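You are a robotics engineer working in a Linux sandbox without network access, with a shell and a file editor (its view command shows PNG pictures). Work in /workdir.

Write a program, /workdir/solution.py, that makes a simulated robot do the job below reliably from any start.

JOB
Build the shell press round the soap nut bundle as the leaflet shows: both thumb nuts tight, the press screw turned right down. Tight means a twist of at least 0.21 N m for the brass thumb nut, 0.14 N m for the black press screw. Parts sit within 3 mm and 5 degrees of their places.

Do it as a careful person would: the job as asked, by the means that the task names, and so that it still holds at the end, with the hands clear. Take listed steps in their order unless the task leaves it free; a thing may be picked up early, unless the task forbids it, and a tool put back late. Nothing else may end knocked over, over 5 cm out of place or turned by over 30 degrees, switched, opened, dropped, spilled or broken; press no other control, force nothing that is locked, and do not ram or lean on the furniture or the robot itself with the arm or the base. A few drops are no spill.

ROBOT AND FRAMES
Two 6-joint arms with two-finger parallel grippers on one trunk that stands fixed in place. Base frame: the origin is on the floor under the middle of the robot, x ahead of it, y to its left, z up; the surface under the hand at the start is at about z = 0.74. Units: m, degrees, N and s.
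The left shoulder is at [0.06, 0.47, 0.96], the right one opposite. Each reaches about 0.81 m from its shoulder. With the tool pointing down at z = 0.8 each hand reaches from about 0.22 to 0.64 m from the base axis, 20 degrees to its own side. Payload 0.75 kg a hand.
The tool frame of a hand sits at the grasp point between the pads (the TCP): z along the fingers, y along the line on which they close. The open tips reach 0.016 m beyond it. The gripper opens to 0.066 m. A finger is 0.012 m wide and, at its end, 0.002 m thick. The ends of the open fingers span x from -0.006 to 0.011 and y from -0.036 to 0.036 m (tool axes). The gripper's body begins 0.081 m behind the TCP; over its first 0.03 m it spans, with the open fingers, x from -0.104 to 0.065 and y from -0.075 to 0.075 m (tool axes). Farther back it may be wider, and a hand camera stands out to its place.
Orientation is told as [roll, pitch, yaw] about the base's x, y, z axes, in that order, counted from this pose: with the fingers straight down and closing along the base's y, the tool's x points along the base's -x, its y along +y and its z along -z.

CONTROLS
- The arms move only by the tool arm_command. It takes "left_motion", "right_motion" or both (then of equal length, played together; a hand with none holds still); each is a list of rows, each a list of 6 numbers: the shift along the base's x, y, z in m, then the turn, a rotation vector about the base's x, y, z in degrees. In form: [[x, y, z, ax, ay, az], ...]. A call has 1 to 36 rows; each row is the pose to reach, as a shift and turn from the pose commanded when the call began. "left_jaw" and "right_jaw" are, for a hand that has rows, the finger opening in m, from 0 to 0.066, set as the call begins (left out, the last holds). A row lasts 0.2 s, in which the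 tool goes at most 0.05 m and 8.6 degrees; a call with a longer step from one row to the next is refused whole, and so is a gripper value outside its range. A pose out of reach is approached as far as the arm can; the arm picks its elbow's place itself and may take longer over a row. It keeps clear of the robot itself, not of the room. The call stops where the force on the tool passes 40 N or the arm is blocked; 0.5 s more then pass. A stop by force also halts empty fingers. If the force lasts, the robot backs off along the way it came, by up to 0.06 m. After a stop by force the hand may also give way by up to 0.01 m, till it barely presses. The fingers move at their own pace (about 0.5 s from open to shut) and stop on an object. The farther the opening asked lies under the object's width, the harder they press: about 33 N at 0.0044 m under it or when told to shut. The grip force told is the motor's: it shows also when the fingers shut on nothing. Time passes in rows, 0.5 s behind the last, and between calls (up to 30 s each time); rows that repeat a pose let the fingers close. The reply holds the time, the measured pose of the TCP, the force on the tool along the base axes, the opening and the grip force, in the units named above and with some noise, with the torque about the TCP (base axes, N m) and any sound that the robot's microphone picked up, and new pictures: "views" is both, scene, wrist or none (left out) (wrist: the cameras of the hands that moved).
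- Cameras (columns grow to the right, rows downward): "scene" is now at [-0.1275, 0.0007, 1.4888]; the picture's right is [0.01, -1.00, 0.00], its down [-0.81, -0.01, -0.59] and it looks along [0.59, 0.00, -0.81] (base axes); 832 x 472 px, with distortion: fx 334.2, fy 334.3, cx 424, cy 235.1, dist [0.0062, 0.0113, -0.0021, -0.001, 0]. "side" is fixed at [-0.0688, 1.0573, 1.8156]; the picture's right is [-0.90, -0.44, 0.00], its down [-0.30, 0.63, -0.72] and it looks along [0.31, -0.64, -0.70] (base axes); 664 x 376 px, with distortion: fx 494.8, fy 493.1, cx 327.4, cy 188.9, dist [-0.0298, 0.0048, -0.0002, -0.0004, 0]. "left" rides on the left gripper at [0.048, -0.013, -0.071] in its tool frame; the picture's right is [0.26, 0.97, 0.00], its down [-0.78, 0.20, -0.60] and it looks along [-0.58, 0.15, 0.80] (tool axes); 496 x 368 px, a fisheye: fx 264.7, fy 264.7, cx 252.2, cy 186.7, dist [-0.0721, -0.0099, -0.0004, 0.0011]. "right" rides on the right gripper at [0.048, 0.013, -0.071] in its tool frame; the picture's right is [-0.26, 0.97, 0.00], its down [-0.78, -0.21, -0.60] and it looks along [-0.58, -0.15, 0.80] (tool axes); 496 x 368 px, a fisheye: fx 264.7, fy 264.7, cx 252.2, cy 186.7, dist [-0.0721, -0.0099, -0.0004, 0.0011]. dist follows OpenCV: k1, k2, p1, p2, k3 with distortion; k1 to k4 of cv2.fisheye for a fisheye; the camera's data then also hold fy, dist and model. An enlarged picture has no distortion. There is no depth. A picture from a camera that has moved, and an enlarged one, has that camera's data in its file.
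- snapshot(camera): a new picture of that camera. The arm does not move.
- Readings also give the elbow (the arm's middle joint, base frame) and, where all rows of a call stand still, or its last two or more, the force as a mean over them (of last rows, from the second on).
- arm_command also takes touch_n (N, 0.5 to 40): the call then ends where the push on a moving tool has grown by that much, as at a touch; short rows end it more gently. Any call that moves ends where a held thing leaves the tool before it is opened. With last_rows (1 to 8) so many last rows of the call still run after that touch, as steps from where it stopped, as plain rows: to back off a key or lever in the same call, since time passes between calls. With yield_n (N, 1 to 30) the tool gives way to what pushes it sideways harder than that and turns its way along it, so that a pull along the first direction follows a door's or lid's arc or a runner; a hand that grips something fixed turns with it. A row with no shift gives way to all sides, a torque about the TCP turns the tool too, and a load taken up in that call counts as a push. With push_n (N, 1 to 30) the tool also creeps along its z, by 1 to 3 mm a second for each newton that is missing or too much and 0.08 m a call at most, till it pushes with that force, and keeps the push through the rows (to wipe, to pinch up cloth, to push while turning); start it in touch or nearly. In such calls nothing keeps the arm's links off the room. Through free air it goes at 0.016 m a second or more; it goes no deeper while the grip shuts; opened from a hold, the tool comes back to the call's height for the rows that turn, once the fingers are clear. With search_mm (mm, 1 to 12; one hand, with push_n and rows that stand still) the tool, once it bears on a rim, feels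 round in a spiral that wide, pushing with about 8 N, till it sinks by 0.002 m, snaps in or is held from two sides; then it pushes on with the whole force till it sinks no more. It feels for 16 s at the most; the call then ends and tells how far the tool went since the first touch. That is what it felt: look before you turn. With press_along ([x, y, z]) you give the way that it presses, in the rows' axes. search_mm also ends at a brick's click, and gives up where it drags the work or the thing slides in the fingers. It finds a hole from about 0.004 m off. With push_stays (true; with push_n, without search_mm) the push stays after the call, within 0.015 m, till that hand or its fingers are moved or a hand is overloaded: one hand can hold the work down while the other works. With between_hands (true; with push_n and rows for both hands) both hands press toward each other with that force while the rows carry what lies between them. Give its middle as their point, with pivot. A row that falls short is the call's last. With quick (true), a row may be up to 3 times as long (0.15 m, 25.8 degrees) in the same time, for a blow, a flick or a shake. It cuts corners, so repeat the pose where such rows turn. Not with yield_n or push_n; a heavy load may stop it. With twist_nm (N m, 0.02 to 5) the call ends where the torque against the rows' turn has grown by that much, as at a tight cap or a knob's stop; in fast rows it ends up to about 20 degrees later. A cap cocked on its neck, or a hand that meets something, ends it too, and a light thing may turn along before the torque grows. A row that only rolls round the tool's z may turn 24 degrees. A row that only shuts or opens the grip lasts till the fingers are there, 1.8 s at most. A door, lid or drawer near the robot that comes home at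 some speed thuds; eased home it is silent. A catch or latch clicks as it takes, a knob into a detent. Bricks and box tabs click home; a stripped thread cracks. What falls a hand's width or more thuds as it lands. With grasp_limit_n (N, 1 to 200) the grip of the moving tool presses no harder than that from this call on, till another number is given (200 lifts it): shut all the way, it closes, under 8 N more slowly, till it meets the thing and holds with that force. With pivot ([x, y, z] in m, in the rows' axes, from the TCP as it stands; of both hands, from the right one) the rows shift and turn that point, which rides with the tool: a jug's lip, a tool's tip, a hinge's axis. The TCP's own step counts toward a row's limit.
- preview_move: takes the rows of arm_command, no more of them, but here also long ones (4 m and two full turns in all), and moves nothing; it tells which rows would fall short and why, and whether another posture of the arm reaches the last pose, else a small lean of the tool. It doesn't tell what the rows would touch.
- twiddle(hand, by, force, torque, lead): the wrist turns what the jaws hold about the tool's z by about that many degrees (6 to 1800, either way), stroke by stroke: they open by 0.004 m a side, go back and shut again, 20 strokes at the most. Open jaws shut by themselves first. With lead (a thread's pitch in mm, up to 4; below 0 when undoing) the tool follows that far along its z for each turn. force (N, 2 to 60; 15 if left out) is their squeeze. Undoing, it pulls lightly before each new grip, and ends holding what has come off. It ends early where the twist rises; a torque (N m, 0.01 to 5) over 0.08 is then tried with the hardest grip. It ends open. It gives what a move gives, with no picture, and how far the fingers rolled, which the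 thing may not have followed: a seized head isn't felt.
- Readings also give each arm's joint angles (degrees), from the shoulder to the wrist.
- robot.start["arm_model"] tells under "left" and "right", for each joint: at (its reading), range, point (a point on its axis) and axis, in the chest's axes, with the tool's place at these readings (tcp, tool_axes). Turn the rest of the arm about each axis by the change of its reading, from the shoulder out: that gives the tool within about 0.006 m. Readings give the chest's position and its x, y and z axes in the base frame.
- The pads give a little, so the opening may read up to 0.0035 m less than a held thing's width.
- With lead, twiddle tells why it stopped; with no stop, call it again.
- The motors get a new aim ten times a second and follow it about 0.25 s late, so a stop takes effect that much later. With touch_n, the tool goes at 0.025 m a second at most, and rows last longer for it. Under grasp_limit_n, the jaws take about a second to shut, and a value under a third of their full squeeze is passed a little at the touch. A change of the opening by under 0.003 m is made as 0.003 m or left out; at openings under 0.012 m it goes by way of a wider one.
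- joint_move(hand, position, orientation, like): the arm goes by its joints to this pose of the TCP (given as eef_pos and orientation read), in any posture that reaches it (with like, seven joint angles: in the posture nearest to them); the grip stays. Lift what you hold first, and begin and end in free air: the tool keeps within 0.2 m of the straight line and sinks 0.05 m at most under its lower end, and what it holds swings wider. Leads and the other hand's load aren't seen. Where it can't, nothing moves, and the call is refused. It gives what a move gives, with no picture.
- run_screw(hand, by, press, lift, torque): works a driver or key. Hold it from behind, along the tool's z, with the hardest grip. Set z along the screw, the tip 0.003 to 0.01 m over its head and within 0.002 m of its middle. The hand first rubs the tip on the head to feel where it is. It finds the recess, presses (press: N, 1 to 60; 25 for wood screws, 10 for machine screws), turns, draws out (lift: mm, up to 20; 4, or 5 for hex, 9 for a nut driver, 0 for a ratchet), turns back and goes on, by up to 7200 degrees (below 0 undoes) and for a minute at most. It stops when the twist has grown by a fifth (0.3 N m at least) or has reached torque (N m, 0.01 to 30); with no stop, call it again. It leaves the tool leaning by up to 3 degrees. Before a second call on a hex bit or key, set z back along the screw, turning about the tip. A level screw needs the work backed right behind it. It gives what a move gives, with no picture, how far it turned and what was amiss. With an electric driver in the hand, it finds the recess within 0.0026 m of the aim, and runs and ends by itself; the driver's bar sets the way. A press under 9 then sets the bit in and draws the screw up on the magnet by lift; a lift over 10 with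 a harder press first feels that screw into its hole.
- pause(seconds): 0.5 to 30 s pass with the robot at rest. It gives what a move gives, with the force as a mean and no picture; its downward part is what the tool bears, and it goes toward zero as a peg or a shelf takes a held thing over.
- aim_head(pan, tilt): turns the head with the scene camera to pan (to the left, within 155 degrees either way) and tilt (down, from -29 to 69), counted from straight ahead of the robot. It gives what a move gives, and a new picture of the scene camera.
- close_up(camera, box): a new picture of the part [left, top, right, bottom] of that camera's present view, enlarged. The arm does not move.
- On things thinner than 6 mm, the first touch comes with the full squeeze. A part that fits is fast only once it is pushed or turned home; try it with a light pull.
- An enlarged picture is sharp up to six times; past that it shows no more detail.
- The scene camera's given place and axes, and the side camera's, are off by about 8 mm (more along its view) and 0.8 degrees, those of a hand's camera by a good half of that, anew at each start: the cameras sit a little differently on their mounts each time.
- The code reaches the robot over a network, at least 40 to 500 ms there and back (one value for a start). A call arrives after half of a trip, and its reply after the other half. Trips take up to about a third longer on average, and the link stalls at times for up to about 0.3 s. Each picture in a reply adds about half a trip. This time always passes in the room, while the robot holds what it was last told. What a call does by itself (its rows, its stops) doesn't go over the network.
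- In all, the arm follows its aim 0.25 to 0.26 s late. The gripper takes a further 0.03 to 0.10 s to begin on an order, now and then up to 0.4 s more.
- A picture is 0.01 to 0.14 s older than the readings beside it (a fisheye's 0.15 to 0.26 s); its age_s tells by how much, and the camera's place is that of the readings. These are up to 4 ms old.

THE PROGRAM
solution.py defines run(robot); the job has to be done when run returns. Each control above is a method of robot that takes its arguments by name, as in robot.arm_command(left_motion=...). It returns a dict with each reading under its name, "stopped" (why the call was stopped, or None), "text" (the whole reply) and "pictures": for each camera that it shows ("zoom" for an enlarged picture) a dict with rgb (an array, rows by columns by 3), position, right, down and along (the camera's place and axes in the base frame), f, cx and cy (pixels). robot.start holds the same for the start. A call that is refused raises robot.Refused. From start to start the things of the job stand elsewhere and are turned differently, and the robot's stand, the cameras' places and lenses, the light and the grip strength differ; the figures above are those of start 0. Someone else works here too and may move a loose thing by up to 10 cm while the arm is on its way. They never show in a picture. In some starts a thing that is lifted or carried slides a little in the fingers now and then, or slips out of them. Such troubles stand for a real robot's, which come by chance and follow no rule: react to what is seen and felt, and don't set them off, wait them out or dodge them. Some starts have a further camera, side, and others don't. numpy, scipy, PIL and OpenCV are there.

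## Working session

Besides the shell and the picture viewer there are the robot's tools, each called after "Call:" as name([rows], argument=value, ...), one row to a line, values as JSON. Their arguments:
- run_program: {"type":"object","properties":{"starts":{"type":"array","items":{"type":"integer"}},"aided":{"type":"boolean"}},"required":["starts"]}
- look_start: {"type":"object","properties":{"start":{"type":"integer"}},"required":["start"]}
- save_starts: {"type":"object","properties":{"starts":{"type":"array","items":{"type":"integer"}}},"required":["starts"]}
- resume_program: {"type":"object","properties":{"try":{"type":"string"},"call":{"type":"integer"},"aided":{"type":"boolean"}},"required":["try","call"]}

Start 0 reads:
t: 0.0
left_eef_pos: [0.3317, 0.7089, 0.9975]
left_orientation: [-1.0, 1.3, 0.2]
left_ft_force: [-0.5, -0.2, -0.6]
left_wrist_torque: [0.0, 0.0, 0.02]
left_opening: 0.0661
left_grip_force: 0.1
left_joint angles: [-41.2, 2.7, 0.0, 98.8, -0.2, 80.2, -41.1]
left_elbow: [0.1148, 0.5182, 1.2569]
right_eef_pos: [0.3245, -0.1385, 0.9954]
right_orientation: [-0.7, 0.4, 0.2]
right_ft_force: [-0.4, -0.5, 0.3]
right_wrist_torque: [-0.01, -0.03, -0.01]
right_opening: 0.0661
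right_grip_force: 0.0
right_joint angles: [51.4, 13.9, 0.0, 84.1, -0.1, 82.8, 51.2]
right_elbow: [0.1411, -0.3679, 1.237]
chest position: [-0.0001, 0.0002, 0.96]
chest axes: [[1.0, 0.0, 0.0], [0.0, 1.0, 0.0], [0.0, 0.0, 1.0]]
head pan, tilt: [0.5, 53.8]
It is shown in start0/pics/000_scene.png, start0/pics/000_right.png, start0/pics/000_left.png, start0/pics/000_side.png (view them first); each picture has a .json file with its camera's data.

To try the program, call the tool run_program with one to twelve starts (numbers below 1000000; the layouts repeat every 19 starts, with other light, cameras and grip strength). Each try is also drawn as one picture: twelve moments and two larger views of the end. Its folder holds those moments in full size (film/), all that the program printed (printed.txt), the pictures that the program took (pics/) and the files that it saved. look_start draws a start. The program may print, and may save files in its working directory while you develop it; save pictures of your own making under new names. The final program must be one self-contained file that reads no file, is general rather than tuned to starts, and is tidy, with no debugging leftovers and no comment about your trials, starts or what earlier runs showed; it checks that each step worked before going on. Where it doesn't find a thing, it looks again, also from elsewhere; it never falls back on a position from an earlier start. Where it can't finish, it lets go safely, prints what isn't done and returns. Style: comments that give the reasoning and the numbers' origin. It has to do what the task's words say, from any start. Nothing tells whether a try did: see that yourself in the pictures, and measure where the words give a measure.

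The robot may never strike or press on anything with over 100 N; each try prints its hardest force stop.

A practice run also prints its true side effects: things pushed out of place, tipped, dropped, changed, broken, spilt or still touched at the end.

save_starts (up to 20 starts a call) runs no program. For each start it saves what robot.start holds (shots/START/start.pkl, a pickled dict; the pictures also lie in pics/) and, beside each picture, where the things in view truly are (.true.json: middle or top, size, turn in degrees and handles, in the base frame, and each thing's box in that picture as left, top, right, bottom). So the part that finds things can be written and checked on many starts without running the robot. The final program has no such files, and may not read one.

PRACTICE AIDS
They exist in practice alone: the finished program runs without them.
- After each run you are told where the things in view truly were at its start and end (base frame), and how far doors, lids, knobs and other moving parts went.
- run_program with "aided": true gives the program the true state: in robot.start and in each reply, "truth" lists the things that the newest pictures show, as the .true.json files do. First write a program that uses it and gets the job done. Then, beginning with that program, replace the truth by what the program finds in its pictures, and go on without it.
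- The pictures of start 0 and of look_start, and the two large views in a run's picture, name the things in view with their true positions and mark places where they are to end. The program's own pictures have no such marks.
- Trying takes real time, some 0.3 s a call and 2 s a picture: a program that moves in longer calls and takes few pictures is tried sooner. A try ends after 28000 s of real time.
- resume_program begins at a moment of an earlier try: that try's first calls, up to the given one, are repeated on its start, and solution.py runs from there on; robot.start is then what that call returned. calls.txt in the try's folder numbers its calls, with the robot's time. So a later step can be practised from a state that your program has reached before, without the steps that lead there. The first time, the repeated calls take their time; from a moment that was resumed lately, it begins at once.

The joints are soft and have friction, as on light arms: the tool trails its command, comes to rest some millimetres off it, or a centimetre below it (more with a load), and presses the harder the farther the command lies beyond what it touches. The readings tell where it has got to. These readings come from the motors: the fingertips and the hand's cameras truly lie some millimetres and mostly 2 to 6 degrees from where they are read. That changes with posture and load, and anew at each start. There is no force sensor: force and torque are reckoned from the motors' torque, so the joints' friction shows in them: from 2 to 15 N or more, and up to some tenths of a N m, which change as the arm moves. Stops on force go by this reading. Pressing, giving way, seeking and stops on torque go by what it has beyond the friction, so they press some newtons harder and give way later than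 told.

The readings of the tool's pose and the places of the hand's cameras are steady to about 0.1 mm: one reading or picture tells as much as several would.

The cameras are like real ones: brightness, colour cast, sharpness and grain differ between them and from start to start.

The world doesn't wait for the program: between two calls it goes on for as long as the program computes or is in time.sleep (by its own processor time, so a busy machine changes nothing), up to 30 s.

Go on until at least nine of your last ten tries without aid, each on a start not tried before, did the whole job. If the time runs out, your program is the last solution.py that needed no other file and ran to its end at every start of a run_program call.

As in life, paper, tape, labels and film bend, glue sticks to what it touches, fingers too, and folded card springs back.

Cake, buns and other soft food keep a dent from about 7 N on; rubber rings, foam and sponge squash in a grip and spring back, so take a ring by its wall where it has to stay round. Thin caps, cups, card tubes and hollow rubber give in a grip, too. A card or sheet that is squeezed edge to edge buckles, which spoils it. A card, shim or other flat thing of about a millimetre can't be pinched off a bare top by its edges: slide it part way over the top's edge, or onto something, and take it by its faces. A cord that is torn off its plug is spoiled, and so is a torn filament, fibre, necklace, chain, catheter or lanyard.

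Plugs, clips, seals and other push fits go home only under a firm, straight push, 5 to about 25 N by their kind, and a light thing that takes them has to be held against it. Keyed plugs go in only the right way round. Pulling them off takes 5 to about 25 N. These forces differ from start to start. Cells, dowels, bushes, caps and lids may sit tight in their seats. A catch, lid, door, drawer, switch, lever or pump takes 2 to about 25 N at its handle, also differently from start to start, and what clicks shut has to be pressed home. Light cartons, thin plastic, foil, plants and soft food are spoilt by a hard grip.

```bash
cd /workdir; ls -laR . | head -60; nproc; free -g; python3 -c "import numpy, scipy, cv2, PIL; print(numpy.__version__, scipy.__version__, cv2.__version__, PIL.__version__)"; pip list 2>/dev/null
```

```text
.:
total 16
drwxr-xr-x  4 agent agent 4096 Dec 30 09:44 .
drwxr-xr-x 22 root  root  4096 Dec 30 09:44 ..
drwxr-xr-x  2 agent agent 4096 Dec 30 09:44 pics
drwxr-xr-x  3 agent agent 4096 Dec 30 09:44 start0

./pics:
total 8
drwxr-xr-x 2 agent agent 4096 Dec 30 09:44 .
drwxr-xr-x 4 agent agent 4096 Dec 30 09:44 ..

./start0:
total 12
drwxr-xr-x 3 agent agent 4096 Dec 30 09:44 .
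drwxr-xr-x 4 agent agent 4096 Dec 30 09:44 ..
drwxr-xr-x 2 agent agent 4096 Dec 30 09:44 pics

./start0/pics:
total 1480
drwxr-xr-x 2 agent agent   4096 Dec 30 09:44 .
drwxr-xr-x 3 agent agent   4096 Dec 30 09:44 ..
-rw-r--r-- 1 agent agent    272 Jan  1  1970 000_left.json
-rw-r--r-- 1 agent agent 293317 Jan  1  1970 000_left.png
-rw-r--r-- 1 agent agent    278 Jan  1  1970 000_right.json
-rw-r--r-- 1 agent agent 255753 Jan  1  1970 000_right.png
-rw-r--r-- 1 agent agent    272 Jan  1  1970 000_scene.json
-rw-r--r-- 1 agent agent 585689 Jan  1  1970 000_scene.png
-rw-r--r-- 1 agent agent    280 Jan  1  1970 000_side.json
-rw-r--r-- 1 agent agent 350104 Jan  1  1970 000_side.png
2
               total        used        free      shared  buff/cache   available
Mem:               3           0           3           0           0           3
Swap:              0           0           0
2.3.5 1.16.1 4.12.0 12.3.0
```

View /workdir/start0/pics/000_scene.png

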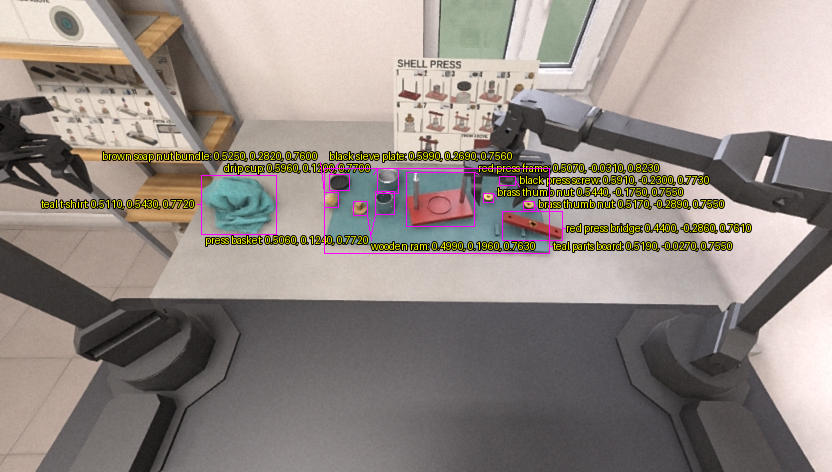

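View /workdir/start0/pics/000_right.png

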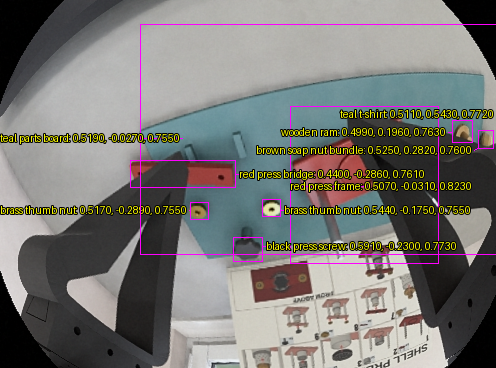

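View /workdir/start0/pics/000_left.png

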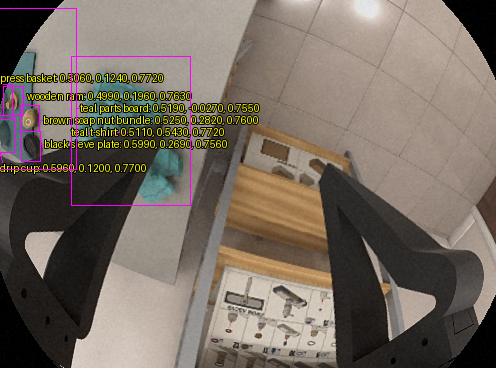

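View /workdir/start0/pics/000_side.png

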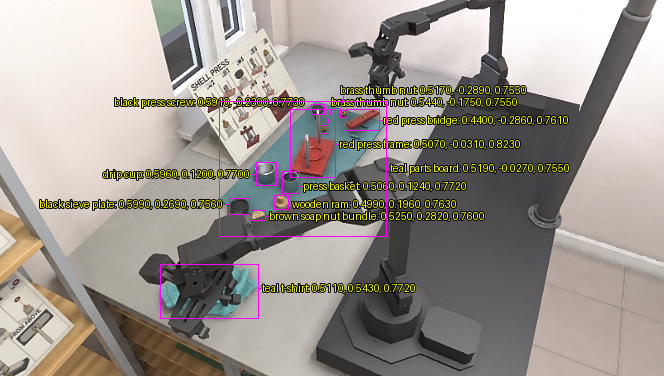

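Call:
save_starts(starts=[0,1,2,3,4,5,6,7,8,9,10,11,12,13,14,15,16,17,18])

```text
shots/0: start.pkl, pics/000_scene.true.json, pics/000_right.true.json, pics/000_left.true.json, pics/000_side.true.json
shots/1: start.pkl, pics/000_scene.true.json, pics/000_right.true.json, pics/000_left.true.json, pics/000_side.true.json
shots/2: start.pkl, pics/000_scene.true.json, pics/000_right.true.json, pics/000_left.true.json, pics/000_side.true.json
shots/3: start.pkl, pics/000_scene.true.json, pics/000_right.true.json, pics/000_left.true.json, pics/000_side.true.json
shots/4: start.pkl, pics/000_scene.true.json, pics/000_right.true.json, pics/000_left.true.json, pics/000_side.true.json
shots/5: start.pkl, pics/000_scene.true.json, pics/000_right.true.json, pics/000_left.true.json, pics/000_side.true.json
shots/6: start.pkl, pics/000_scene.true.json, pics/000_right.true.json, pics/000_left.true.json, pics/000_side.true.json
shots/7: start.pkl, pics/000_scene.true.json, pics/000_right.true.json, pics/000_left.true.json, pics/000_side.true.json
shots/8: start.pkl, pics/000_scene.true.json, pics/000_right.true.json, pics/000_left.true.json, pics/000_side.true.json
shots/9: start.pkl, pics/000_scene.true.json, pics/000_right.true.json, pics/000_left.true.json, pics/000_side.true.json
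shots/10: start.pkl, pics/000_scene.true.json, pics/000_right.true.json, pics/000_left.true.json, pics/000_side.true.json
shots/11: start.pkl, pics/000_scene.true.json, pics/000_right.true.json, pics/000_left.true.json, pics/000_side.true.json
shots/12: start.pkl, pics/000_scene.true.json, pics/000_right.true.json, pics/000_left.true.json, pics/000_side.true.json
shots/13: start.pkl, pics/000_scene.true.json, pics/000_right.true.json, pics/000_left.true.json, pics/000_side.true.json
shots/14: start.pkl, pics/000_scene.true.json, pics/000_right.true.json, pics/000_left.true.json, pics/000_side.true.json
shots/15: start.pkl, pics/000_scene.true.json, pics/000_right.true.json, pics/000_left.true.json, pics/000_side.true.json
shots/16: start.pkl, pics/000_scene.true.json, pics/000_right.true.json, pics/000_left.true.json, pics/000_side.true.json
shots/17: start.pkl, pics/000_scene.true.json, pics/000_right.true.json, pics/000_left.true.json, pics/000_side.true.json
shots/18: start.pkl, pics/000_scene.true.json, pics/000_right.true.json, pics/000_left.true.json, pics/000_side.true.json
```

```bash
cd /workdir; cat start0/pics/*.json; echo; ls shots/0 shots/0/pics; cat shots/0/pics/*scene.true.json
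```

```text
{"position": [0.2854, 0.6976, 1.07], "right": [-0.26, 0.9656, -0.0099], "down": [0.7884, 0.2182, 0.5751], "along": [0.5575, 0.1417, -0.818], "f": 264.7, "cx": 252.2, "cy": 186.7, "fy": 264.7, "dist": [-0.0721, -0.0099, -0.0004, 0.0011], "model": "fisheye", "age_s": 0.154}{"position": [0.2777, -0.1248, 1.066], "right": [0.2515, 0.9678, -0.0131], "down": [0.7813, -0.1951, 0.5928], "along": [0.5712, -0.1592, -0.8052], "f": 264.7, "cx": 252.2, "cy": 186.7, "fy": 264.7, "dist": [-0.0721, -0.0099, -0.0004, 0.0011], "model": "fisheye", "age_s": 0.152}{"position": [-0.1275, 0.0007, 1.4888], "right": [0.008, -1.0, 0.0], "down": [-0.8066, -0.0064, -0.5911], "along": [0.591, 0.0047, -0.8066], "f": 334.2, "cx": 424.0, "cy": 235.1, "fy": 334.3, "dist": [0.0062, 0.0113, -0.0021, -0.001, 0], "model": "radial", "age_s": 0.027}{"position": [-0.0688, 1.0573, 1.8156], "right": [-0.9002, -0.4354, 0.0], "down": [-0.3038, 0.6281, -0.7164], "along": [0.3119, -0.6449, -0.6977], "f": 494.8, "cx": 327.4, "cy": 188.9, "fy": 493.1, "dist": [-0.0298, 0.0048, -0.0002, -0.0004, 0], "model": "radial", "age_s": 0.042}
shots/0:
pics
start.pkl

shots/0/pics:
000_left.json
000_left.png
000_left.true.json
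000_right.json
000_right.png
000_right.true.json
000_scene.json
000_scene.png
000_scene.true.json
000_side.json
000_side.png
000_side.true.json
{"time_s": 0.0, "things": [{"name": "red press frame", "centre": [0.507, -0.031, 0.823], "size": [0.176, 0.104, 0.15], "yaw": -78.0, "tilt": 0, "foot_top_z": [0.748, 0.898], "box": [406, 172, 474, 226]}, {"name": "drip cup", "centre": [0.596, 0.12, 0.77], "size": [0.059, 0.059, 0.044], "yaw": -92.0, "tilt": 0, "foot_top_z": [0.748, 0.792], "box": [377, 168, 398, 193]}, {"name": "black sieve plate", "centre": [0.599, 0.269, 0.756], "size": [0.059, 0.059, 0.016], "yaw": 139.0, "tilt": 0, "foot_top_z": [0.748, 0.764], "box": [329, 174, 349, 190]}, {"name": "press basket", "centre": [0.506, 0.124, 0.772], "size": [0.048, 0.048, 0.048], "yaw": -92.0, "tilt": 0, "foot_top_z": [0.748, 0.796], "box": [375, 191, 394, 214]}, {"name": "brown soap nut bundle", "centre": [0.525, 0.282, 0.76], "size": [0.04, 0.04, 0.03], "yaw": 97.0, "tilt": 35, "foot_top_z": [0.735, 0.785], "box": [324, 192, 338, 207]}, {"name": "wooden ram", "centre": [0.499, 0.196, 0.763], "size": [0.042, 0.042, 0.03], "yaw": 120.0, "tilt": 0, "foot_top_z": [0.748, 0.778], "box": [353, 201, 367, 215]}, {"name": "red press bridge", "centre": [0.44, -0.286, 0.761], "size": [0.164, 0.03, 0.014], "yaw": 76.0, "tilt": 9, "foot_top_z": [0.741, 0.782], "box": [502, 211, 562, 240]}, {"name": "brass thumb nut", "centre": [0.544, -0.175, 0.755], "size": [0.028, 0.028, 0.014], "yaw": -169.0, "tilt": 0, "foot_top_z": [0.748, 0.762], "box": [483, 193, 493, 202]}, {"name": "brass thumb nut", "centre": [0.517, -0.289, 0.755], "size": [0.028, 0.028, 0.014], "yaw": 112.0, "tilt": 0, "foot_top_z": [0.748, 0.762], "box": [523, 201, 534, 209]}, {"name": "black press screw", "centre": [0.591, -0.23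, 0.773], "size": [0.046, 0.046, 0.05], "yaw": -92.0, "tilt": 0, "foot_top_z": [0.748, 0.798], "box": [499, 176, 515, 185]}, {"name": "teal t-shirt", "centre": [0.511, 0.543, 0.772], "corners": [[0.411, 0.472, 0.744], [0.46, 0.442, 0.744], [0.628, 0.59, 0.748], [0.545, 0.642, 0.742]], "top_z": 0.851, "own_corners": [[0.515, 0.464, 0.741], [0.507, 0.536, 0.741], [0.609, 0.592, 0.741], [0.434, 0.488, 0.741]], "lies_open": 0.2, "neck": [0.534, 0.627, 0.745], "box": [201, 175, 276, 234]}, {"name": "teal parts board", "centre": [0.519, -0.027, 0.755], "size": [0.6, 0.29, 0.03], "yaw": -92.0, "tilt": 0, "foot_top_z": [0.74, 0.77], "box": [324, 168, 549, 253]}]}
```

```bash
cd /workdir; cat > /workdir/solution.py <<'EOF'
import numpy as np
from PIL import Image
def run(robot):
    print({k:(v if k not in ('pictures',) else None) for k,v in robot.start.items()})
    r = robot.arm_command(right_motion=[[0,-0.04*i,0.0,0,0,0] for i in range(1,9)])
    print(r['text'])
    r = robot.close_up(camera='scene', box=[385,50,550,175])
    print(r['text'])
    print({k:v for k,v in r['pictures']['zoom'].items() if k!='rgb'}, r['pictures']['zoom']['rgb'].shape)
    for b in ([390,62,470,112],[460,62,540,112],[390,100,470,150],[460,100,540,150],[440,125,520,175],[315,160,410,225],[400,160,490,235],[475,165,570,250]):
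        r = robot.close_up(camera='scene', box=b)
        print({k:v for k,v in r['pictures']['zoom'].items() if k!='rgb'}, r['pictures']['zoom']['rgb'].shape)
EOF
python3 - <<'EOF'
import json,glob
for s in range(19):
    t=json.load(open(f'/workdir/shots/{s}/pics/000_scene.true.json'))
    print(s)
    for th in t['things']:
        print('   ',th['name'],th['centre'],th.get('size'),th.get('yaw'),th.get('tilt'))
EOF
```

```text
0
    red press frame [0.507, -0.031, 0.823] [0.176, 0.104, 0.15] -78.0 0
    drip cup [0.596, 0.12, 0.77] [0.059, 0.059, 0.044] -92.0 0
    black sieve plate [0.599, 0.269, 0.756] [0.059, 0.059, 0.016] 139.0 0
    press basket [0.506, 0.124, 0.772] [0.048, 0.048, 0.048] -92.0 0
    brown soap nut bundle [0.525, 0.282, 0.76] [0.04, 0.04, 0.03] 97.0 35
    wooden ram [0.499, 0.196, 0.763] [0.042, 0.042, 0.03] 120.0 0
    red press bridge [0.44, -0.286, 0.761] [0.164, 0.03, 0.014] 76.0 9
    brass thumb nut [0.544, -0.175, 0.755] [0.028, 0.028, 0.014] -169.0 0
    brass thumb nut [0.517, -0.289, 0.755] [0.028, 0.028, 0.014] 112.0 0
    black press screw [0.591, -0.23, 0.773] [0.046, 0.046, 0.05] -92.0 0
    teal t-shirt [0.511, 0.543, 0.772] None None None
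    teal parts board [0.519, -0.027, 0.755] [0.6, 0.29, 0.03] -92.0 0
1
    red press frame [0.527, 0.073, 0.823] [0.176, 0.104, 0.15] 164.0 0
    drip cup [0.644, 0.196, 0.77] [0.059, 0.059, 0.044] -79.0 0
    black sieve plate [0.563, 0.323, 0.756] [0.059, 0.059, 0.016] -97.0 0
    press basket [0.518, 0.187, 0.772] [0.048, 0.048, 0.048] -91.0 0
    brown soap nut bundle [0.502, 0.257, 0.763] [0.04, 0.04, 0.03] 74.0 0
    wooden ram [0.434, 0.198, 0.763] [0.042, 0.042, 0.03] 96.0 0
    red press bridge [0.413, -0.135, 0.761] [0.164, 0.03, 0.014] 75.0 26
    brass thumb nut [0.53, -0.109, 0.755] [0.028, 0.028, 0.014] -118.0 0
    brass thumb nut [0.573, -0.24, 0.755] [0.028, 0.028, 0.014] 105.0 0
    black press screw [0.609, -0.166, 0.773] [0.046, 0.046, 0.05] -91.0 0
    teal parts board [0.534, 0.036, 0.755] [0.6, 0.29, 0.03] -91.0 0
2
    red press frame [0.504, -0.041, 0.823] [0.176, 0.104, 0.15] -149.0 0
    drip cup [0.6, 0.12, 0.77] [0.059, 0.059, 0.044] -90.0 0
    black sieve plate [0.607, 0.268, 0.756] [0.059, 0.059, 0.016] -10.0 0
    press basket [0.519, 0.145, 0.772] [0.048, 0.048, 0.048] 18.0 0
    brown soap nut bundle [0.522, 0.267, 0.763] [0.04, 0.04, 0.03] 172.0 0
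    wooden ram [0.392, 0.136, 0.763] [0.042, 0.042, 0.03] -123.0 0
    red press bridge [0.404, -0.196, 0.761] [0.164, 0.03, 0.014] 173.0 10
    brass thumb nut [0.525, -0.19, 0.755] [0.028, 0.028, 0.014] -90.0 0
    brass thumb nut [0.544, -0.324, 0.755] [0.028, 0.028, 0.014] 159.0 0
    black press screw [0.623, -0.22, 0.773] [0.046, 0.046, 0.05] -73.0 0
    teal parts board [0.53, -0.03, 0.755] [0.6, 0.29, 0.03] -90.0 0
3
    red press frame [0.499, -0.025, 0.823] [0.176, 0.104, 0.15] -171.0 0
    drip cup [0.648, -0.057, 0.77] [0.059, 0.059, 0.044] 127.0 0
    black sieve plate [0.552, 0.204, 0.756] [0.059, 0.059, 0.016] 50.0 0
    press basket [0.591, 0.105, 0.772] [0.048, 0.048, 0.048] 67.0 0
    brown soap nut bundle [0.445, 0.119, 0.763] [0.04, 0.04, 0.03] -15.0 0
    wooden ram [0.411, 0.21, 0.763] [0.042, 0.042, 0.03] 48.0 0
    red press bridge [0.395, -0.186, 0.755] [0.164, 0.03, 0.014] -52.0 0
    brass thumb nut [0.552, -0.168, 0.755] [0.028, 0.028, 0.014] 125.0 0
    brass thumb nut [0.508, -0.301, 0.755] [0.028, 0.028, 0.014] 38.0 0
    black press screw [0.61, -0.23, 0.773] [0.046, 0.046, 0.05] -90.0 0
    teal parts board [0.53, -0.03, 0.755] [0.6, 0.29, 0.03] -90.0 0
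4
    red press frame [0.516, -0.091, 0.823] [0.176, 0.104, 0.15] -91.0 0
    drip cup [0.622, -0.085, 0.77] [0.059, 0.059, 0.044] -77.0 0
    black sieve plate [0.575, 0.148, 0.756] [0.059, 0.059, 0.016] -91.0 0
    press basket [0.497, 0.047, 0.772] [0.048, 0.048, 0.048] -58.0 0
    brown soap nut bundle [0.485, 0.15, 0.763] [0.04, 0.04, 0.03] -91.0 0
    wooden ram [0.649, 0.197, 0.763] [0.042, 0.042, 0.03] 159.0 0
    red press bridge [0.394, -0.305, 0.76] [0.164, 0.03, 0.014] -2.0 23
    brass thumb nut [0.506, -0.215, 0.755] [0.028, 0.028, 0.014] 63.0 0
    brass thumb nut [0.516, -0.348, 0.755] [0.028, 0.028, 0.014] 88.0 0
    black press screw [0.596, -0.242, 0.773] [0.046, 0.046, 0.05] -29.0 0
    teal parts board [0.501, -0.091, 0.755] [0.6, 0.29, 0.03] -91.0 0
5
    red press frame [0.541, 0.015, 0.823] [0.176, 0.104, 0.15] -90.0 0
    drip cup [0.645, 0.164, 0.77] [0.059, 0.059, 0.044] -5.0 0
    black sieve plate [0.597, 0.255, 0.756] [0.059, 0.059, 0.016] -90.0 0
    press basket [0.507, 0.166, 0.772] [0.048, 0.048, 0.048] -90.0 0
    brown soap nut bundle [0.517, 0.303, 0.763] [0.04, 0.04, 0.03] 98.0 0
    wooden ram [0.679, 0.314, 0.761] [0.042, 0.042, 0.03] -123.0 22
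    red press bridge [0.374, -0.157, 0.758] [0.164, 0.03, 0.014] -173.0 8
    brass thumb nut [0.517, -0.108, 0.755] [0.028, 0.028, 0.014] -28.0 0
    brass thumb nut [0.406, -0.225, 0.755] [0.028, 0.028, 0.014] -111.0 0
    black press screw [0.59, -0.14, 0.773] [0.046, 0.046, 0.05] -119.0 0
    teal parts board [0.526, 0.015, 0.755] [0.6, 0.29, 0.03] -90.0 0
6
    red press frame [0.539, -0.074, 0.823] [0.176, 0.104, 0.15] -89.0 0
    drip cup [0.644, 0.005, 0.77] [0.059, 0.059, 0.044] 26.0 0
    black sieve plate [0.589, 0.22, 0.756] [0.059, 0.059, 0.016] -67.0 0
    press basket [0.521, 0.073, 0.772] [0.048, 0.048, 0.048] 4.0 0
    brown soap nut bundle [0.445, 0.123, 0.763] [0.04, 0.04, 0.03] -62.0 0
    wooden ram [0.37, 0.112, 0.761] [0.042, 0.042, 0.03] -91.0 22
    red press bridge [0.496, -0.381, 0.754] [0.164, 0.03, 0.014] 166.0 11
    brass thumb nut [0.532, -0.223, 0.755] [0.028, 0.028, 0.014] -40.0 0
    brass thumb nut [0.542, -0.304, 0.755] [0.028, 0.028, 0.014] 34.0 0
    black press screw [0.606, -0.273, 0.773] [0.046, 0.046, 0.05] -89.0 0
    teal parts board [0.524, -0.074, 0.755] [0.6, 0.29, 0.03] -89.0 0
7
    red press frame [0.511, 0.004, 0.823] [0.176, 0.104, 0.15] -25.0 0
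    drip cup [0.621, 0.169, 0.77] [0.059, 0.059, 0.044] 84.0 0
    black sieve plate [0.629, 0.307, 0.756] [0.059, 0.059, 0.016] 168.0 0
    press basket [0.512, 0.236, 0.772] [0.048, 0.048, 0.048] 118.0 0
    brown soap nut bundle [0.545, 0.335, 0.759] [0.04, 0.04, 0.03] -57.0 20
    wooden ram [0.409, 0.242, 0.763] [0.042, 0.042, 0.03] -18.0 0
    red press bridge [0.445, -0.18, 0.765] [0.164, 0.03, 0.014] -90.0 0
    brass thumb nut [0.525, -0.14, 0.755] [0.028, 0.028, 0.014] -90.0 0
    brass thumb nut [0.549, -0.225, 0.755] [0.028, 0.028, 0.014] 115.0 0
    black press screw [0.61, -0.18, 0.773] [0.046, 0.046, 0.05] -90.0 0
    teal parts board [0.53, 0.02, 0.755] [0.6, 0.29, 0.03] -90.0 0
    teal t-shirt [0.511, 0.593, 0.772] None None None
8
    red press frame [0.581, 0.017, 0.823] [0.176, 0.104, 0.15] 8.0 0
    drip cup [0.625, 0.143, 0.77] [0.059, 0.059, 0.044] -89.0 0
    black sieve plate [0.407, 0.184, 0.756] [0.059, 0.059, 0.016] -121.0 0
    press basket [0.507, 0.141, 0.772] [0.048, 0.048, 0.048] -88.0 0
    brown soap nut bundle [0.563, 0.229, 0.763] [0.04, 0.04, 0.03] 58.0 0
    wooden ram [0.681, 0.28, 0.76] [0.042, 0.042, 0.03] -86.0 16
    red press bridge [0.414, -0.175, 0.761] [0.164, 0.03, 0.014] -55.0 14
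    brass thumb nut [0.512, -0.158, 0.755] [0.028, 0.028, 0.014] 102.0 0
    brass thumb nut [0.475, -0.305, 0.755] [0.028, 0.028, 0.014] 65.0 0
    black press screw [0.617, -0.206, 0.773] [0.046, 0.046, 0.05] -88.0 0
    teal parts board [0.532, -0.008, 0.755] [0.6, 0.29, 0.03] -88.0 0
9
    red press frame [0.545, 0.02, 0.823] [0.176, 0.104, 0.15] -90.0 0
    drip cup [0.658, 0.099, 0.77] [0.059, 0.059, 0.044] 179.0 0
    black sieve plate [0.639, 0.318, 0.756] [0.059, 0.059, 0.016] 44.0 0
    press basket [0.632, 0.174, 0.772] [0.048, 0.048, 0.048] -79.0 0
    brown soap nut bundle [0.487, 0.226, 0.763] [0.04, 0.04, 0.03] -64.0 0
    wooden ram [0.402, 0.17, 0.763] [0.042, 0.042, 0.03] 178.0 0
    red press bridge [0.445, -0.18, 0.765] [0.164, 0.03, 0.014] -90.0 0
    brass thumb nut [0.497, -0.147, 0.755] [0.028, 0.028, 0.014] -150.0 0
    brass thumb nut [0.508, -0.251, 0.755] [0.028, 0.028, 0.014] 87.0 0
    black press screw [0.578, -0.166, 0.773] [0.046, 0.046, 0.05] 52.0 0
    teal parts board [0.53, 0.02, 0.755] [0.6, 0.29, 0.03] -90.0 0
10
    red press frame [0.574, -0.113, 0.823] [0.176, 0.104, 0.15] -20.0 0
    drip cup [0.607, 0.089, 0.77] [0.059, 0.059, 0.044] -51.0 0
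    black sieve plate [0.616, 0.187, 0.756] [0.059, 0.059, 0.016] -80.0 0
    press basket [0.503, 0.074, 0.772] [0.048, 0.048, 0.048] -89.0 0
    brown soap nut bundle [0.384, 0.159, 0.763] [0.04, 0.04, 0.03] -97.0 0
    wooden ram [0.43, 0.069, 0.763] [0.042, 0.042, 0.03] -48.0 0
    red press bridge [0.388, -0.231, 0.755] [0.164, 0.03, 0.014] 72.0 0
    brass thumb nut [0.535, -0.232, 0.755] [0.028, 0.028, 0.014] -160.0 0
    brass thumb nut [0.589, -0.332, 0.755] [0.028, 0.028, 0.014] -171.0 0
    black press screw [0.607, -0.275, 0.773] [0.046, 0.046, 0.05] -89.0 0
    teal parts board [0.525, -0.076, 0.755] [0.6, 0.29, 0.03] -89.0 0
11
    red press frame [0.551, -0.022, 0.823] [0.176, 0.104, 0.15] -18.0 0
    drip cup [0.601, 0.121, 0.77] [0.059, 0.059, 0.044] -93.0 0
    black sieve plate [0.621, 0.232, 0.756] [0.059, 0.059, 0.016] 100.0 0
    press basket [0.52, 0.157, 0.772] [0.048, 0.048, 0.048] 0.0 0
    brown soap nut bundle [0.516, 0.216, 0.763] [0.04, 0.04, 0.03] -93.0 0
    wooden ram [0.431, 0.149, 0.763] [0.042, 0.042, 0.03] -77.0 0
    red press bridge [0.4, -0.172, 0.762] [0.164, 0.03, 0.014] 95.0 16
    brass thumb nut [0.555, -0.156, 0.755] [0.028, 0.028, 0.014] 48.0 0
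    brass thumb nut [0.508, -0.291, 0.755] [0.028, 0.028, 0.014] 56.0 0
    black press screw [0.591, -0.229, 0.773] [0.046, 0.046, 0.05] -93.0 0
    teal t-shirt [0.511, 0.543, 0.772] None None None
    teal parts board [0.522, -0.024, 0.755] [0.6, 0.29, 0.03] -93.0 0
12
    red press frame [0.503, -0.123, 0.823] [0.176, 0.104, 0.15] 4.0 0
    drip cup [0.635, 0.125, 0.77] [0.059, 0.059, 0.044] -173.0 0
    black sieve plate [0.592, 0.211, 0.756] [0.059, 0.059, 0.016] -38.0 0
    press basket [0.65, -0.154, 0.772] [0.048, 0.048, 0.048] -91.0 0
    brown soap nut bundle [0.493, 0.078, 0.763] [0.04, 0.04, 0.03] -1.0 0
    wooden ram [0.386, 0.16, 0.761] [0.042, 0.042, 0.03] -175.0 22
    red press bridge [0.445, -0.38, 0.754] [0.164, 0.03, 0.014] 119.0 5
    brass thumb nut [0.55, -0.239, 0.755] [0.028, 0.028, 0.014] 73.0 0
    brass thumb nut [0.596, -0.344, 0.755] [0.028, 0.028, 0.014] 95.0 0
    black press screw [0.613, -0.276, 0.773] [0.046, 0.046, 0.05] -91.0 0
    teal parts board [0.535, -0.075, 0.755] [0.6, 0.29, 0.03] -91.0 0
13
    red press frame [0.577, 0.034, 0.823] [0.176, 0.104, 0.15] -166.0 0
    drip cup [0.639, 0.17, 0.77] [0.059, 0.059, 0.044] -63.0 0
    black sieve plate [0.6, 0.26, 0.756] [0.059, 0.059, 0.016] -90.0 0
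    press basket [0.51, 0.17, 0.772] [0.048, 0.048, 0.048] -90.0 0
    brown soap nut bundle [0.518, 0.285, 0.763] [0.04, 0.04, 0.03] -96.0 0
    wooden ram [0.419, 0.251, 0.763] [0.042, 0.042, 0.03] -2.0 0
    red press bridge [0.393, -0.189, 0.755] [0.164, 0.03, 0.014] 80.0 0
    brass thumb nut [0.551, -0.11, 0.755] [0.028, 0.028, 0.014] -104.0 0
    brass thumb nut [0.489, -0.159, 0.755] [0.028, 0.028, 0.014] -54.0 0
    black press screw [0.61, -0.18, 0.773] [0.046, 0.046, 0.05] -90.0 0
    teal parts board [0.53, 0.02, 0.755] [0.6, 0.29, 0.03] -90.0 0
14
    red press frame [0.575, -0.047, 0.823] [0.176, 0.104, 0.15] -10.0 0
    drip cup [0.658, 0.125, 0.77] [0.059, 0.059, 0.044] 179.0 0
    black sieve plate [0.531, 0.274, 0.756] [0.059, 0.059, 0.016] -53.0 0
    press basket [0.505, -0.194, 0.772] [0.048, 0.048, 0.048] -3.0 0
    brown soap nut bundle [0.514, 0.198, 0.763] [0.04, 0.04, 0.03] -179.0 0
    wooden ram [0.501, 0.1, 0.763] [0.042, 0.042, 0.03] 159.0 0
    red press bridge [0.439, -0.255, 0.765] [0.164, 0.03, 0.014] -174.0 0
    brass thumb nut [0.585, -0.152, 0.755] [0.028, 0.028, 0.014] -37.0 0
    brass thumb nut [0.549, -0.3, 0.755] [0.028, 0.028, 0.014] 177.0 0
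    black press screw [0.613, -0.225, 0.773] [0.046, 0.046, 0.05] -91.0 0
    teal parts board [0.535, -0.024, 0.755] [0.6, 0.29, 0.03] -91.0 0
15
    red press frame [0.517, -0.136, 0.823] [0.176, 0.104, 0.15] -94.0 0
    drip cup [0.629, -0.061, 0.77] [0.059, 0.059, 0.044] -165.0 0
    black sieve plate [0.601, 0.147, 0.756] [0.059, 0.059, 0.016] 97.0 0
    press basket [0.621, -0.209, 0.772] [0.048, 0.048, 0.048] -93.0 0
    brown soap nut bundle [0.5, 0.106, 0.763] [0.04, 0.04, 0.03] -94.0 0
    wooden ram [0.398, 0.107, 0.763] [0.042, 0.042, 0.03] -70.0 0
    red press bridge [0.369, -0.326, 0.761] [0.164, 0.03, 0.014] 50.0 13
    brass thumb nut [0.55, -0.264, 0.755] [0.028, 0.028, 0.014] -21.0 0
    brass thumb nut [0.547, -0.409, 0.755] [0.028, 0.028, 0.014] -110.0 0
    black press screw [0.583, -0.335, 0.773] [0.046, 0.046, 0.05] 77.0 0
    teal parts board [0.502, -0.135, 0.755] [0.6, 0.29, 0.03] -94.0 0
16
    red press frame [0.543, -0.031, 0.823] [0.176, 0.104, 0.15] -88.0 0
    drip cup [0.518, 0.101, 0.77] [0.059, 0.059, 0.044] 92.0 0
    black sieve plate [0.591, 0.211, 0.756] [0.059, 0.059, 0.016] -88.0 0
    press basket [0.648, -0.022, 0.772] [0.048, 0.048, 0.048] 163.0 0
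    brown soap nut bundle [0.501, 0.208, 0.763] [0.04, 0.04, 0.03] -88.0 0
    wooden ram [0.437, 0.205, 0.763] [0.042, 0.042, 0.03] -62.0 0
    red press bridge [0.397, -0.273, 0.755] [0.164, 0.03, 0.014] 131.0 0
    brass thumb nut [0.545, -0.2, 0.755] [0.028, 0.028, 0.014] 112.0 0
    brass thumb nut [0.583, -0.307, 0.755] [0.028, 0.028, 0.014] -151.0 0
    black press screw [0.614, -0.229, 0.773] [0.046, 0.046, 0.05] -88.0 0
    teal parts board [0.528, -0.031, 0.755] [0.6, 0.29, 0.03] -88.0 0
17
    red press frame [0.508, 0.061, 0.823] [0.176, 0.104, 0.15] 125.0 0
    drip cup [0.595, 0.209, 0.77] [0.059, 0.059, 0.044] -92.0 0
    black sieve plate [0.599, 0.317, 0.756] [0.059, 0.059, 0.016] 125.0 0
    press basket [0.505, 0.213, 0.772] [0.048, 0.048, 0.048] -92.0 0
    brown soap nut bundle [0.509, 0.303, 0.763] [0.04, 0.04, 0.03] -92.0 0
    wooden ram [0.402, 0.296, 0.763] [0.042, 0.042, 0.03] -151.0 0
    red press bridge [0.403, -0.144, 0.763] [0.164, 0.03, 0.014] 106.0 6
    brass thumb nut [0.539, -0.106, 0.755] [0.028, 0.028, 0.014] 161.0 0
    brass thumb nut [0.504, -0.217, 0.755] [0.028, 0.028, 0.014] -92.0 0
    black press screw [0.592, -0.141, 0.773] [0.046, 0.046, 0.05] -92.0 0
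    teal parts board [0.52, 0.062, 0.755] [0.6, 0.29, 0.03] -92.0 0
18
    red press frame [0.531, -0.025, 0.823] [0.176, 0.104, 0.15] -95.0 0
    drip cup [0.621, -0.111, 0.77] [0.059, 0.059, 0.044] -179.0 0
    black sieve plate [0.586, 0.208, 0.756] [0.059, 0.059, 0.016] 4.0 0
    press basket [0.616, 0.1, 0.772] [0.048, 0.048, 0.048] 86.0 0
    brown soap nut bundle [0.479, 0.135, 0.763] [0.04, 0.04, 0.03] 174.0 0
    wooden ram [0.419, 0.159, 0.763] [0.042, 0.042, 0.03] 11.0 0
    red press bridge [0.342, -0.228, 0.754] [0.164, 0.03, 0.014] -61.0 7
    brass thumb nut [0.496, -0.182, 0.755] [0.028, 0.028, 0.014] -95.0 0
    brass thumb nut [0.5, -0.329, 0.752] [0.028, 0.028, 0.014] 51.0 52
    black press screw [0.559, -0.235, 0.773] [0.046, 0.046, 0.05] 28.0 0
    teal parts board [0.516, -0.024, 0.755] [0.6, 0.29, 0.03] -95.0 0
```

Call:
run_program(starts=[0], aided=true)

```text
start 0: the program ran to its end; ended at 8 s after 10 calls; force stops 0; side effects: none; picture: runs/002_start0/film.png
truly, at the start (base frame, m): red press frame middle [0.507, -0.031, 0.823], turned -78.0 degrees; drip cup middle [0.596, 0.12, 0.77], turned -92.0 degrees; black sieve plate middle [0.599, 0.269, 0.756], turned 139.0 degrees; press basket middle [0.506, 0.124, 0.772], turned -92.0 degrees; brown soap nut bundle middle [0.525, 0.282, 0.76], turned 97.0 degrees; wooden ram middle [0.499, 0.196, 0.763], turned 120.0 degrees; red press bridge middle [0.44, -0.286, 0.761], turned 76.0 degrees; brass thumb nut middle [0.544, -0.175, 0.755], turned -169.0 degrees; brass thumb nut middle [0.517, -0.289, 0.755], turned 112.0 degrees; black press screw middle [0.591, -0.23, 0.773], turned -92.0 degrees; teal t-shirt middle [0.511, 0.543, 0.772], its own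 corners (two of the hem, then the upper outer ends) [[0.515, 0.464, 0.741], [0.507, 0.536, 0.741], [0.609, 0.592, 0.741], [0.434, 0.488, 0.741]], the middle of its top edge [0.534, 0.627, 0.745], 20% lying open; teal parts board middle [0.519, -0.027, 0.755], turned -92.0 degrees
truly, at the end (base frame, m): red press frame middle [0.507, -0.031, 0.823], turned -78.0 degrees; drip cup middle [0.596, 0.12, 0.77], turned -92.0 degrees; black sieve plate middle [0.599, 0.269, 0.756], turned 139.0 degrees; press basket middle [0.506, 0.124, 0.772], turned -92.0 degrees; brown soap nut bundle middle [0.525, 0.282, 0.76], turned 97.0 degrees; wooden ram middle [0.499, 0.196, 0.763], turned 120.0 degrees; red press bridge middle [0.44, -0.286, 0.761], turned 76.0 degrees; brass thumb nut middle [0.544, -0.175, 0.755], turned -169.0 degrees; brass thumb nut middle [0.517, -0.289, 0.755], turned 112.0 degrees; black press screw middle [0.591, -0.23, 0.773], turned -92.0 degrees; teal t-shirt middle [0.511, 0.543, 0.772], its own corners (two of the hem, then the upper outer ends) [[0.515, 0.464, 0.741], [0.507, 0.536, 0.741], [0.609, 0.592, 0.741], [0.434, 0.488, 0.741]], the middle of its top edge [0.534, 0.627, 0.745], 20% lying open
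96]
chest axes: [[1.0, 0.0, 0.0], [0.0, 1.0, 0.0], [0.0, 0.0, 1.0]]
head pan, tilt: [0.5, 53.8]
3.82 times; it has an f, cx and cy of its own
{'position': array([-1.2750e-01,  7.0000e-04,  1.4888e+00]), 'right': array([ 0.008, -1.   ,  0.   ]), 'down': array([-0.8066, -0.0064, -0.5911]), 'along': array([ 0.591 ,  0.0047, -0.8066]), 'f': 1276.2, 'cx': 249.9, 'cy': 702.1, 'age_s': 0.049} (474, 832, 3)
{'position': array([-1.2750e-01,  7.0000e-04,  1.4888e+00]), 'right': array([ 0.008, -1.   ,  0.   ]), 'down': array([-0.8066, -0.0064, -0.5911]), 'along': array([ 0.591 ,  0.0047, -0.8066]), 'f': 3196.8, 'cx': 358.5, 'cy': 1646.0, 'age_s': 0.052} (474, 832, 3)
{'position': array([-1.2750e-01,  7.0000e-04,  1.4888e+00]), 'right': array([ 0.008, -1.   ,  0.   ]), 'down': array([-0.8066, -0.0064, -0.5911]), 'along': array([ 0.591 ,  0.0047, -0.8066]), 'f': 3191.6, 'cx': -307.9, 'cy': 1643.3, 'age_s': 0.036} (474, 832, 3)
{'position': array([-1.2750e-01,  7.0000e-04,  1.4888e+00]), 'right': array([ 0.008, -1.   ,  0.   ]), 'down': array([-0.8066, -0.0064, -0.5911]), 'along': array([ 0.591 ,  0.0047, -0.8066]), 'f': 3186.5, 'cx': 358.2, 'cy': 1282.5, 'age_s': 0.043} (474, 832, 3)
{'position': array([-1.2750e-01,  7.0000e-04,  1.4888e+00]), 'right': array([ 0.008, -1.   ,  0.   ]), 'down': array([-0.8066, -0.0064, -0.5911]), 'along': array([ 0.591 ,  0.0047, -0.8066]), 'f': 3181.4, 'cx': -306.7, 'cy': 1280.4, 'age_s': 0.027} (474, 832, 3)
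{'position': array([-1.2750e-01,  7.0000e-04,  1.4888e+00]), 'right': array([ 0.008, -1.   ,  0.   ]), 'down': array([-0.8066, -0.0064, -0.5911]), 'along': array([ 0.591 ,  0.0047, -0.8066]), 'f': 3176.2, 'cx': -115.9, 'cy': 1043.0, 'age_s': 0.054} (474, 832, 3)
{'position': array([-1.2750e-01,  7.0000e-04,  1.4888e+00]), 'right': array([ 0.008, -1.   ,  0.   ]), 'down': array([-0.8066, -0.0064, -0.5911]), 'along': array([ 0.591 ,  0.0047, -0.8066]), 'f': 2439.0, 'cx': 863.7, 'cy': 546.6, 'age_s': 0.024} (474, 832, 3)
{'position': array([-1.2750e-01,  7.0000e-04,  1.4888e+00]), 'right': array([ 0.008, -1.   ,  0.   ]), 'down': array([-0.8066, -0.0064, -0.5911]), 'along': array([ 0.591 ,  0.0047, -0.8066]), 'f': 2115.2, 'cx': 282.8, 'cy': 474.0, 'age_s': 0.038} (474, 832, 3)
{'position': array([-1.2750e-01,  7.0000e-04,  1.4888e+00]), 'right': array([ 0.008, -1.   ,  0.   ]), 'down': array([-0.8066, -0.0064, -0.5911]), 'along': array([ 0.591 ,  0.0047, -0.8066]), 'f': 1863.8, 'cx': -133.2, 'cy': 390.0, 'age_s': 0.048} (474, 832, 3)
```

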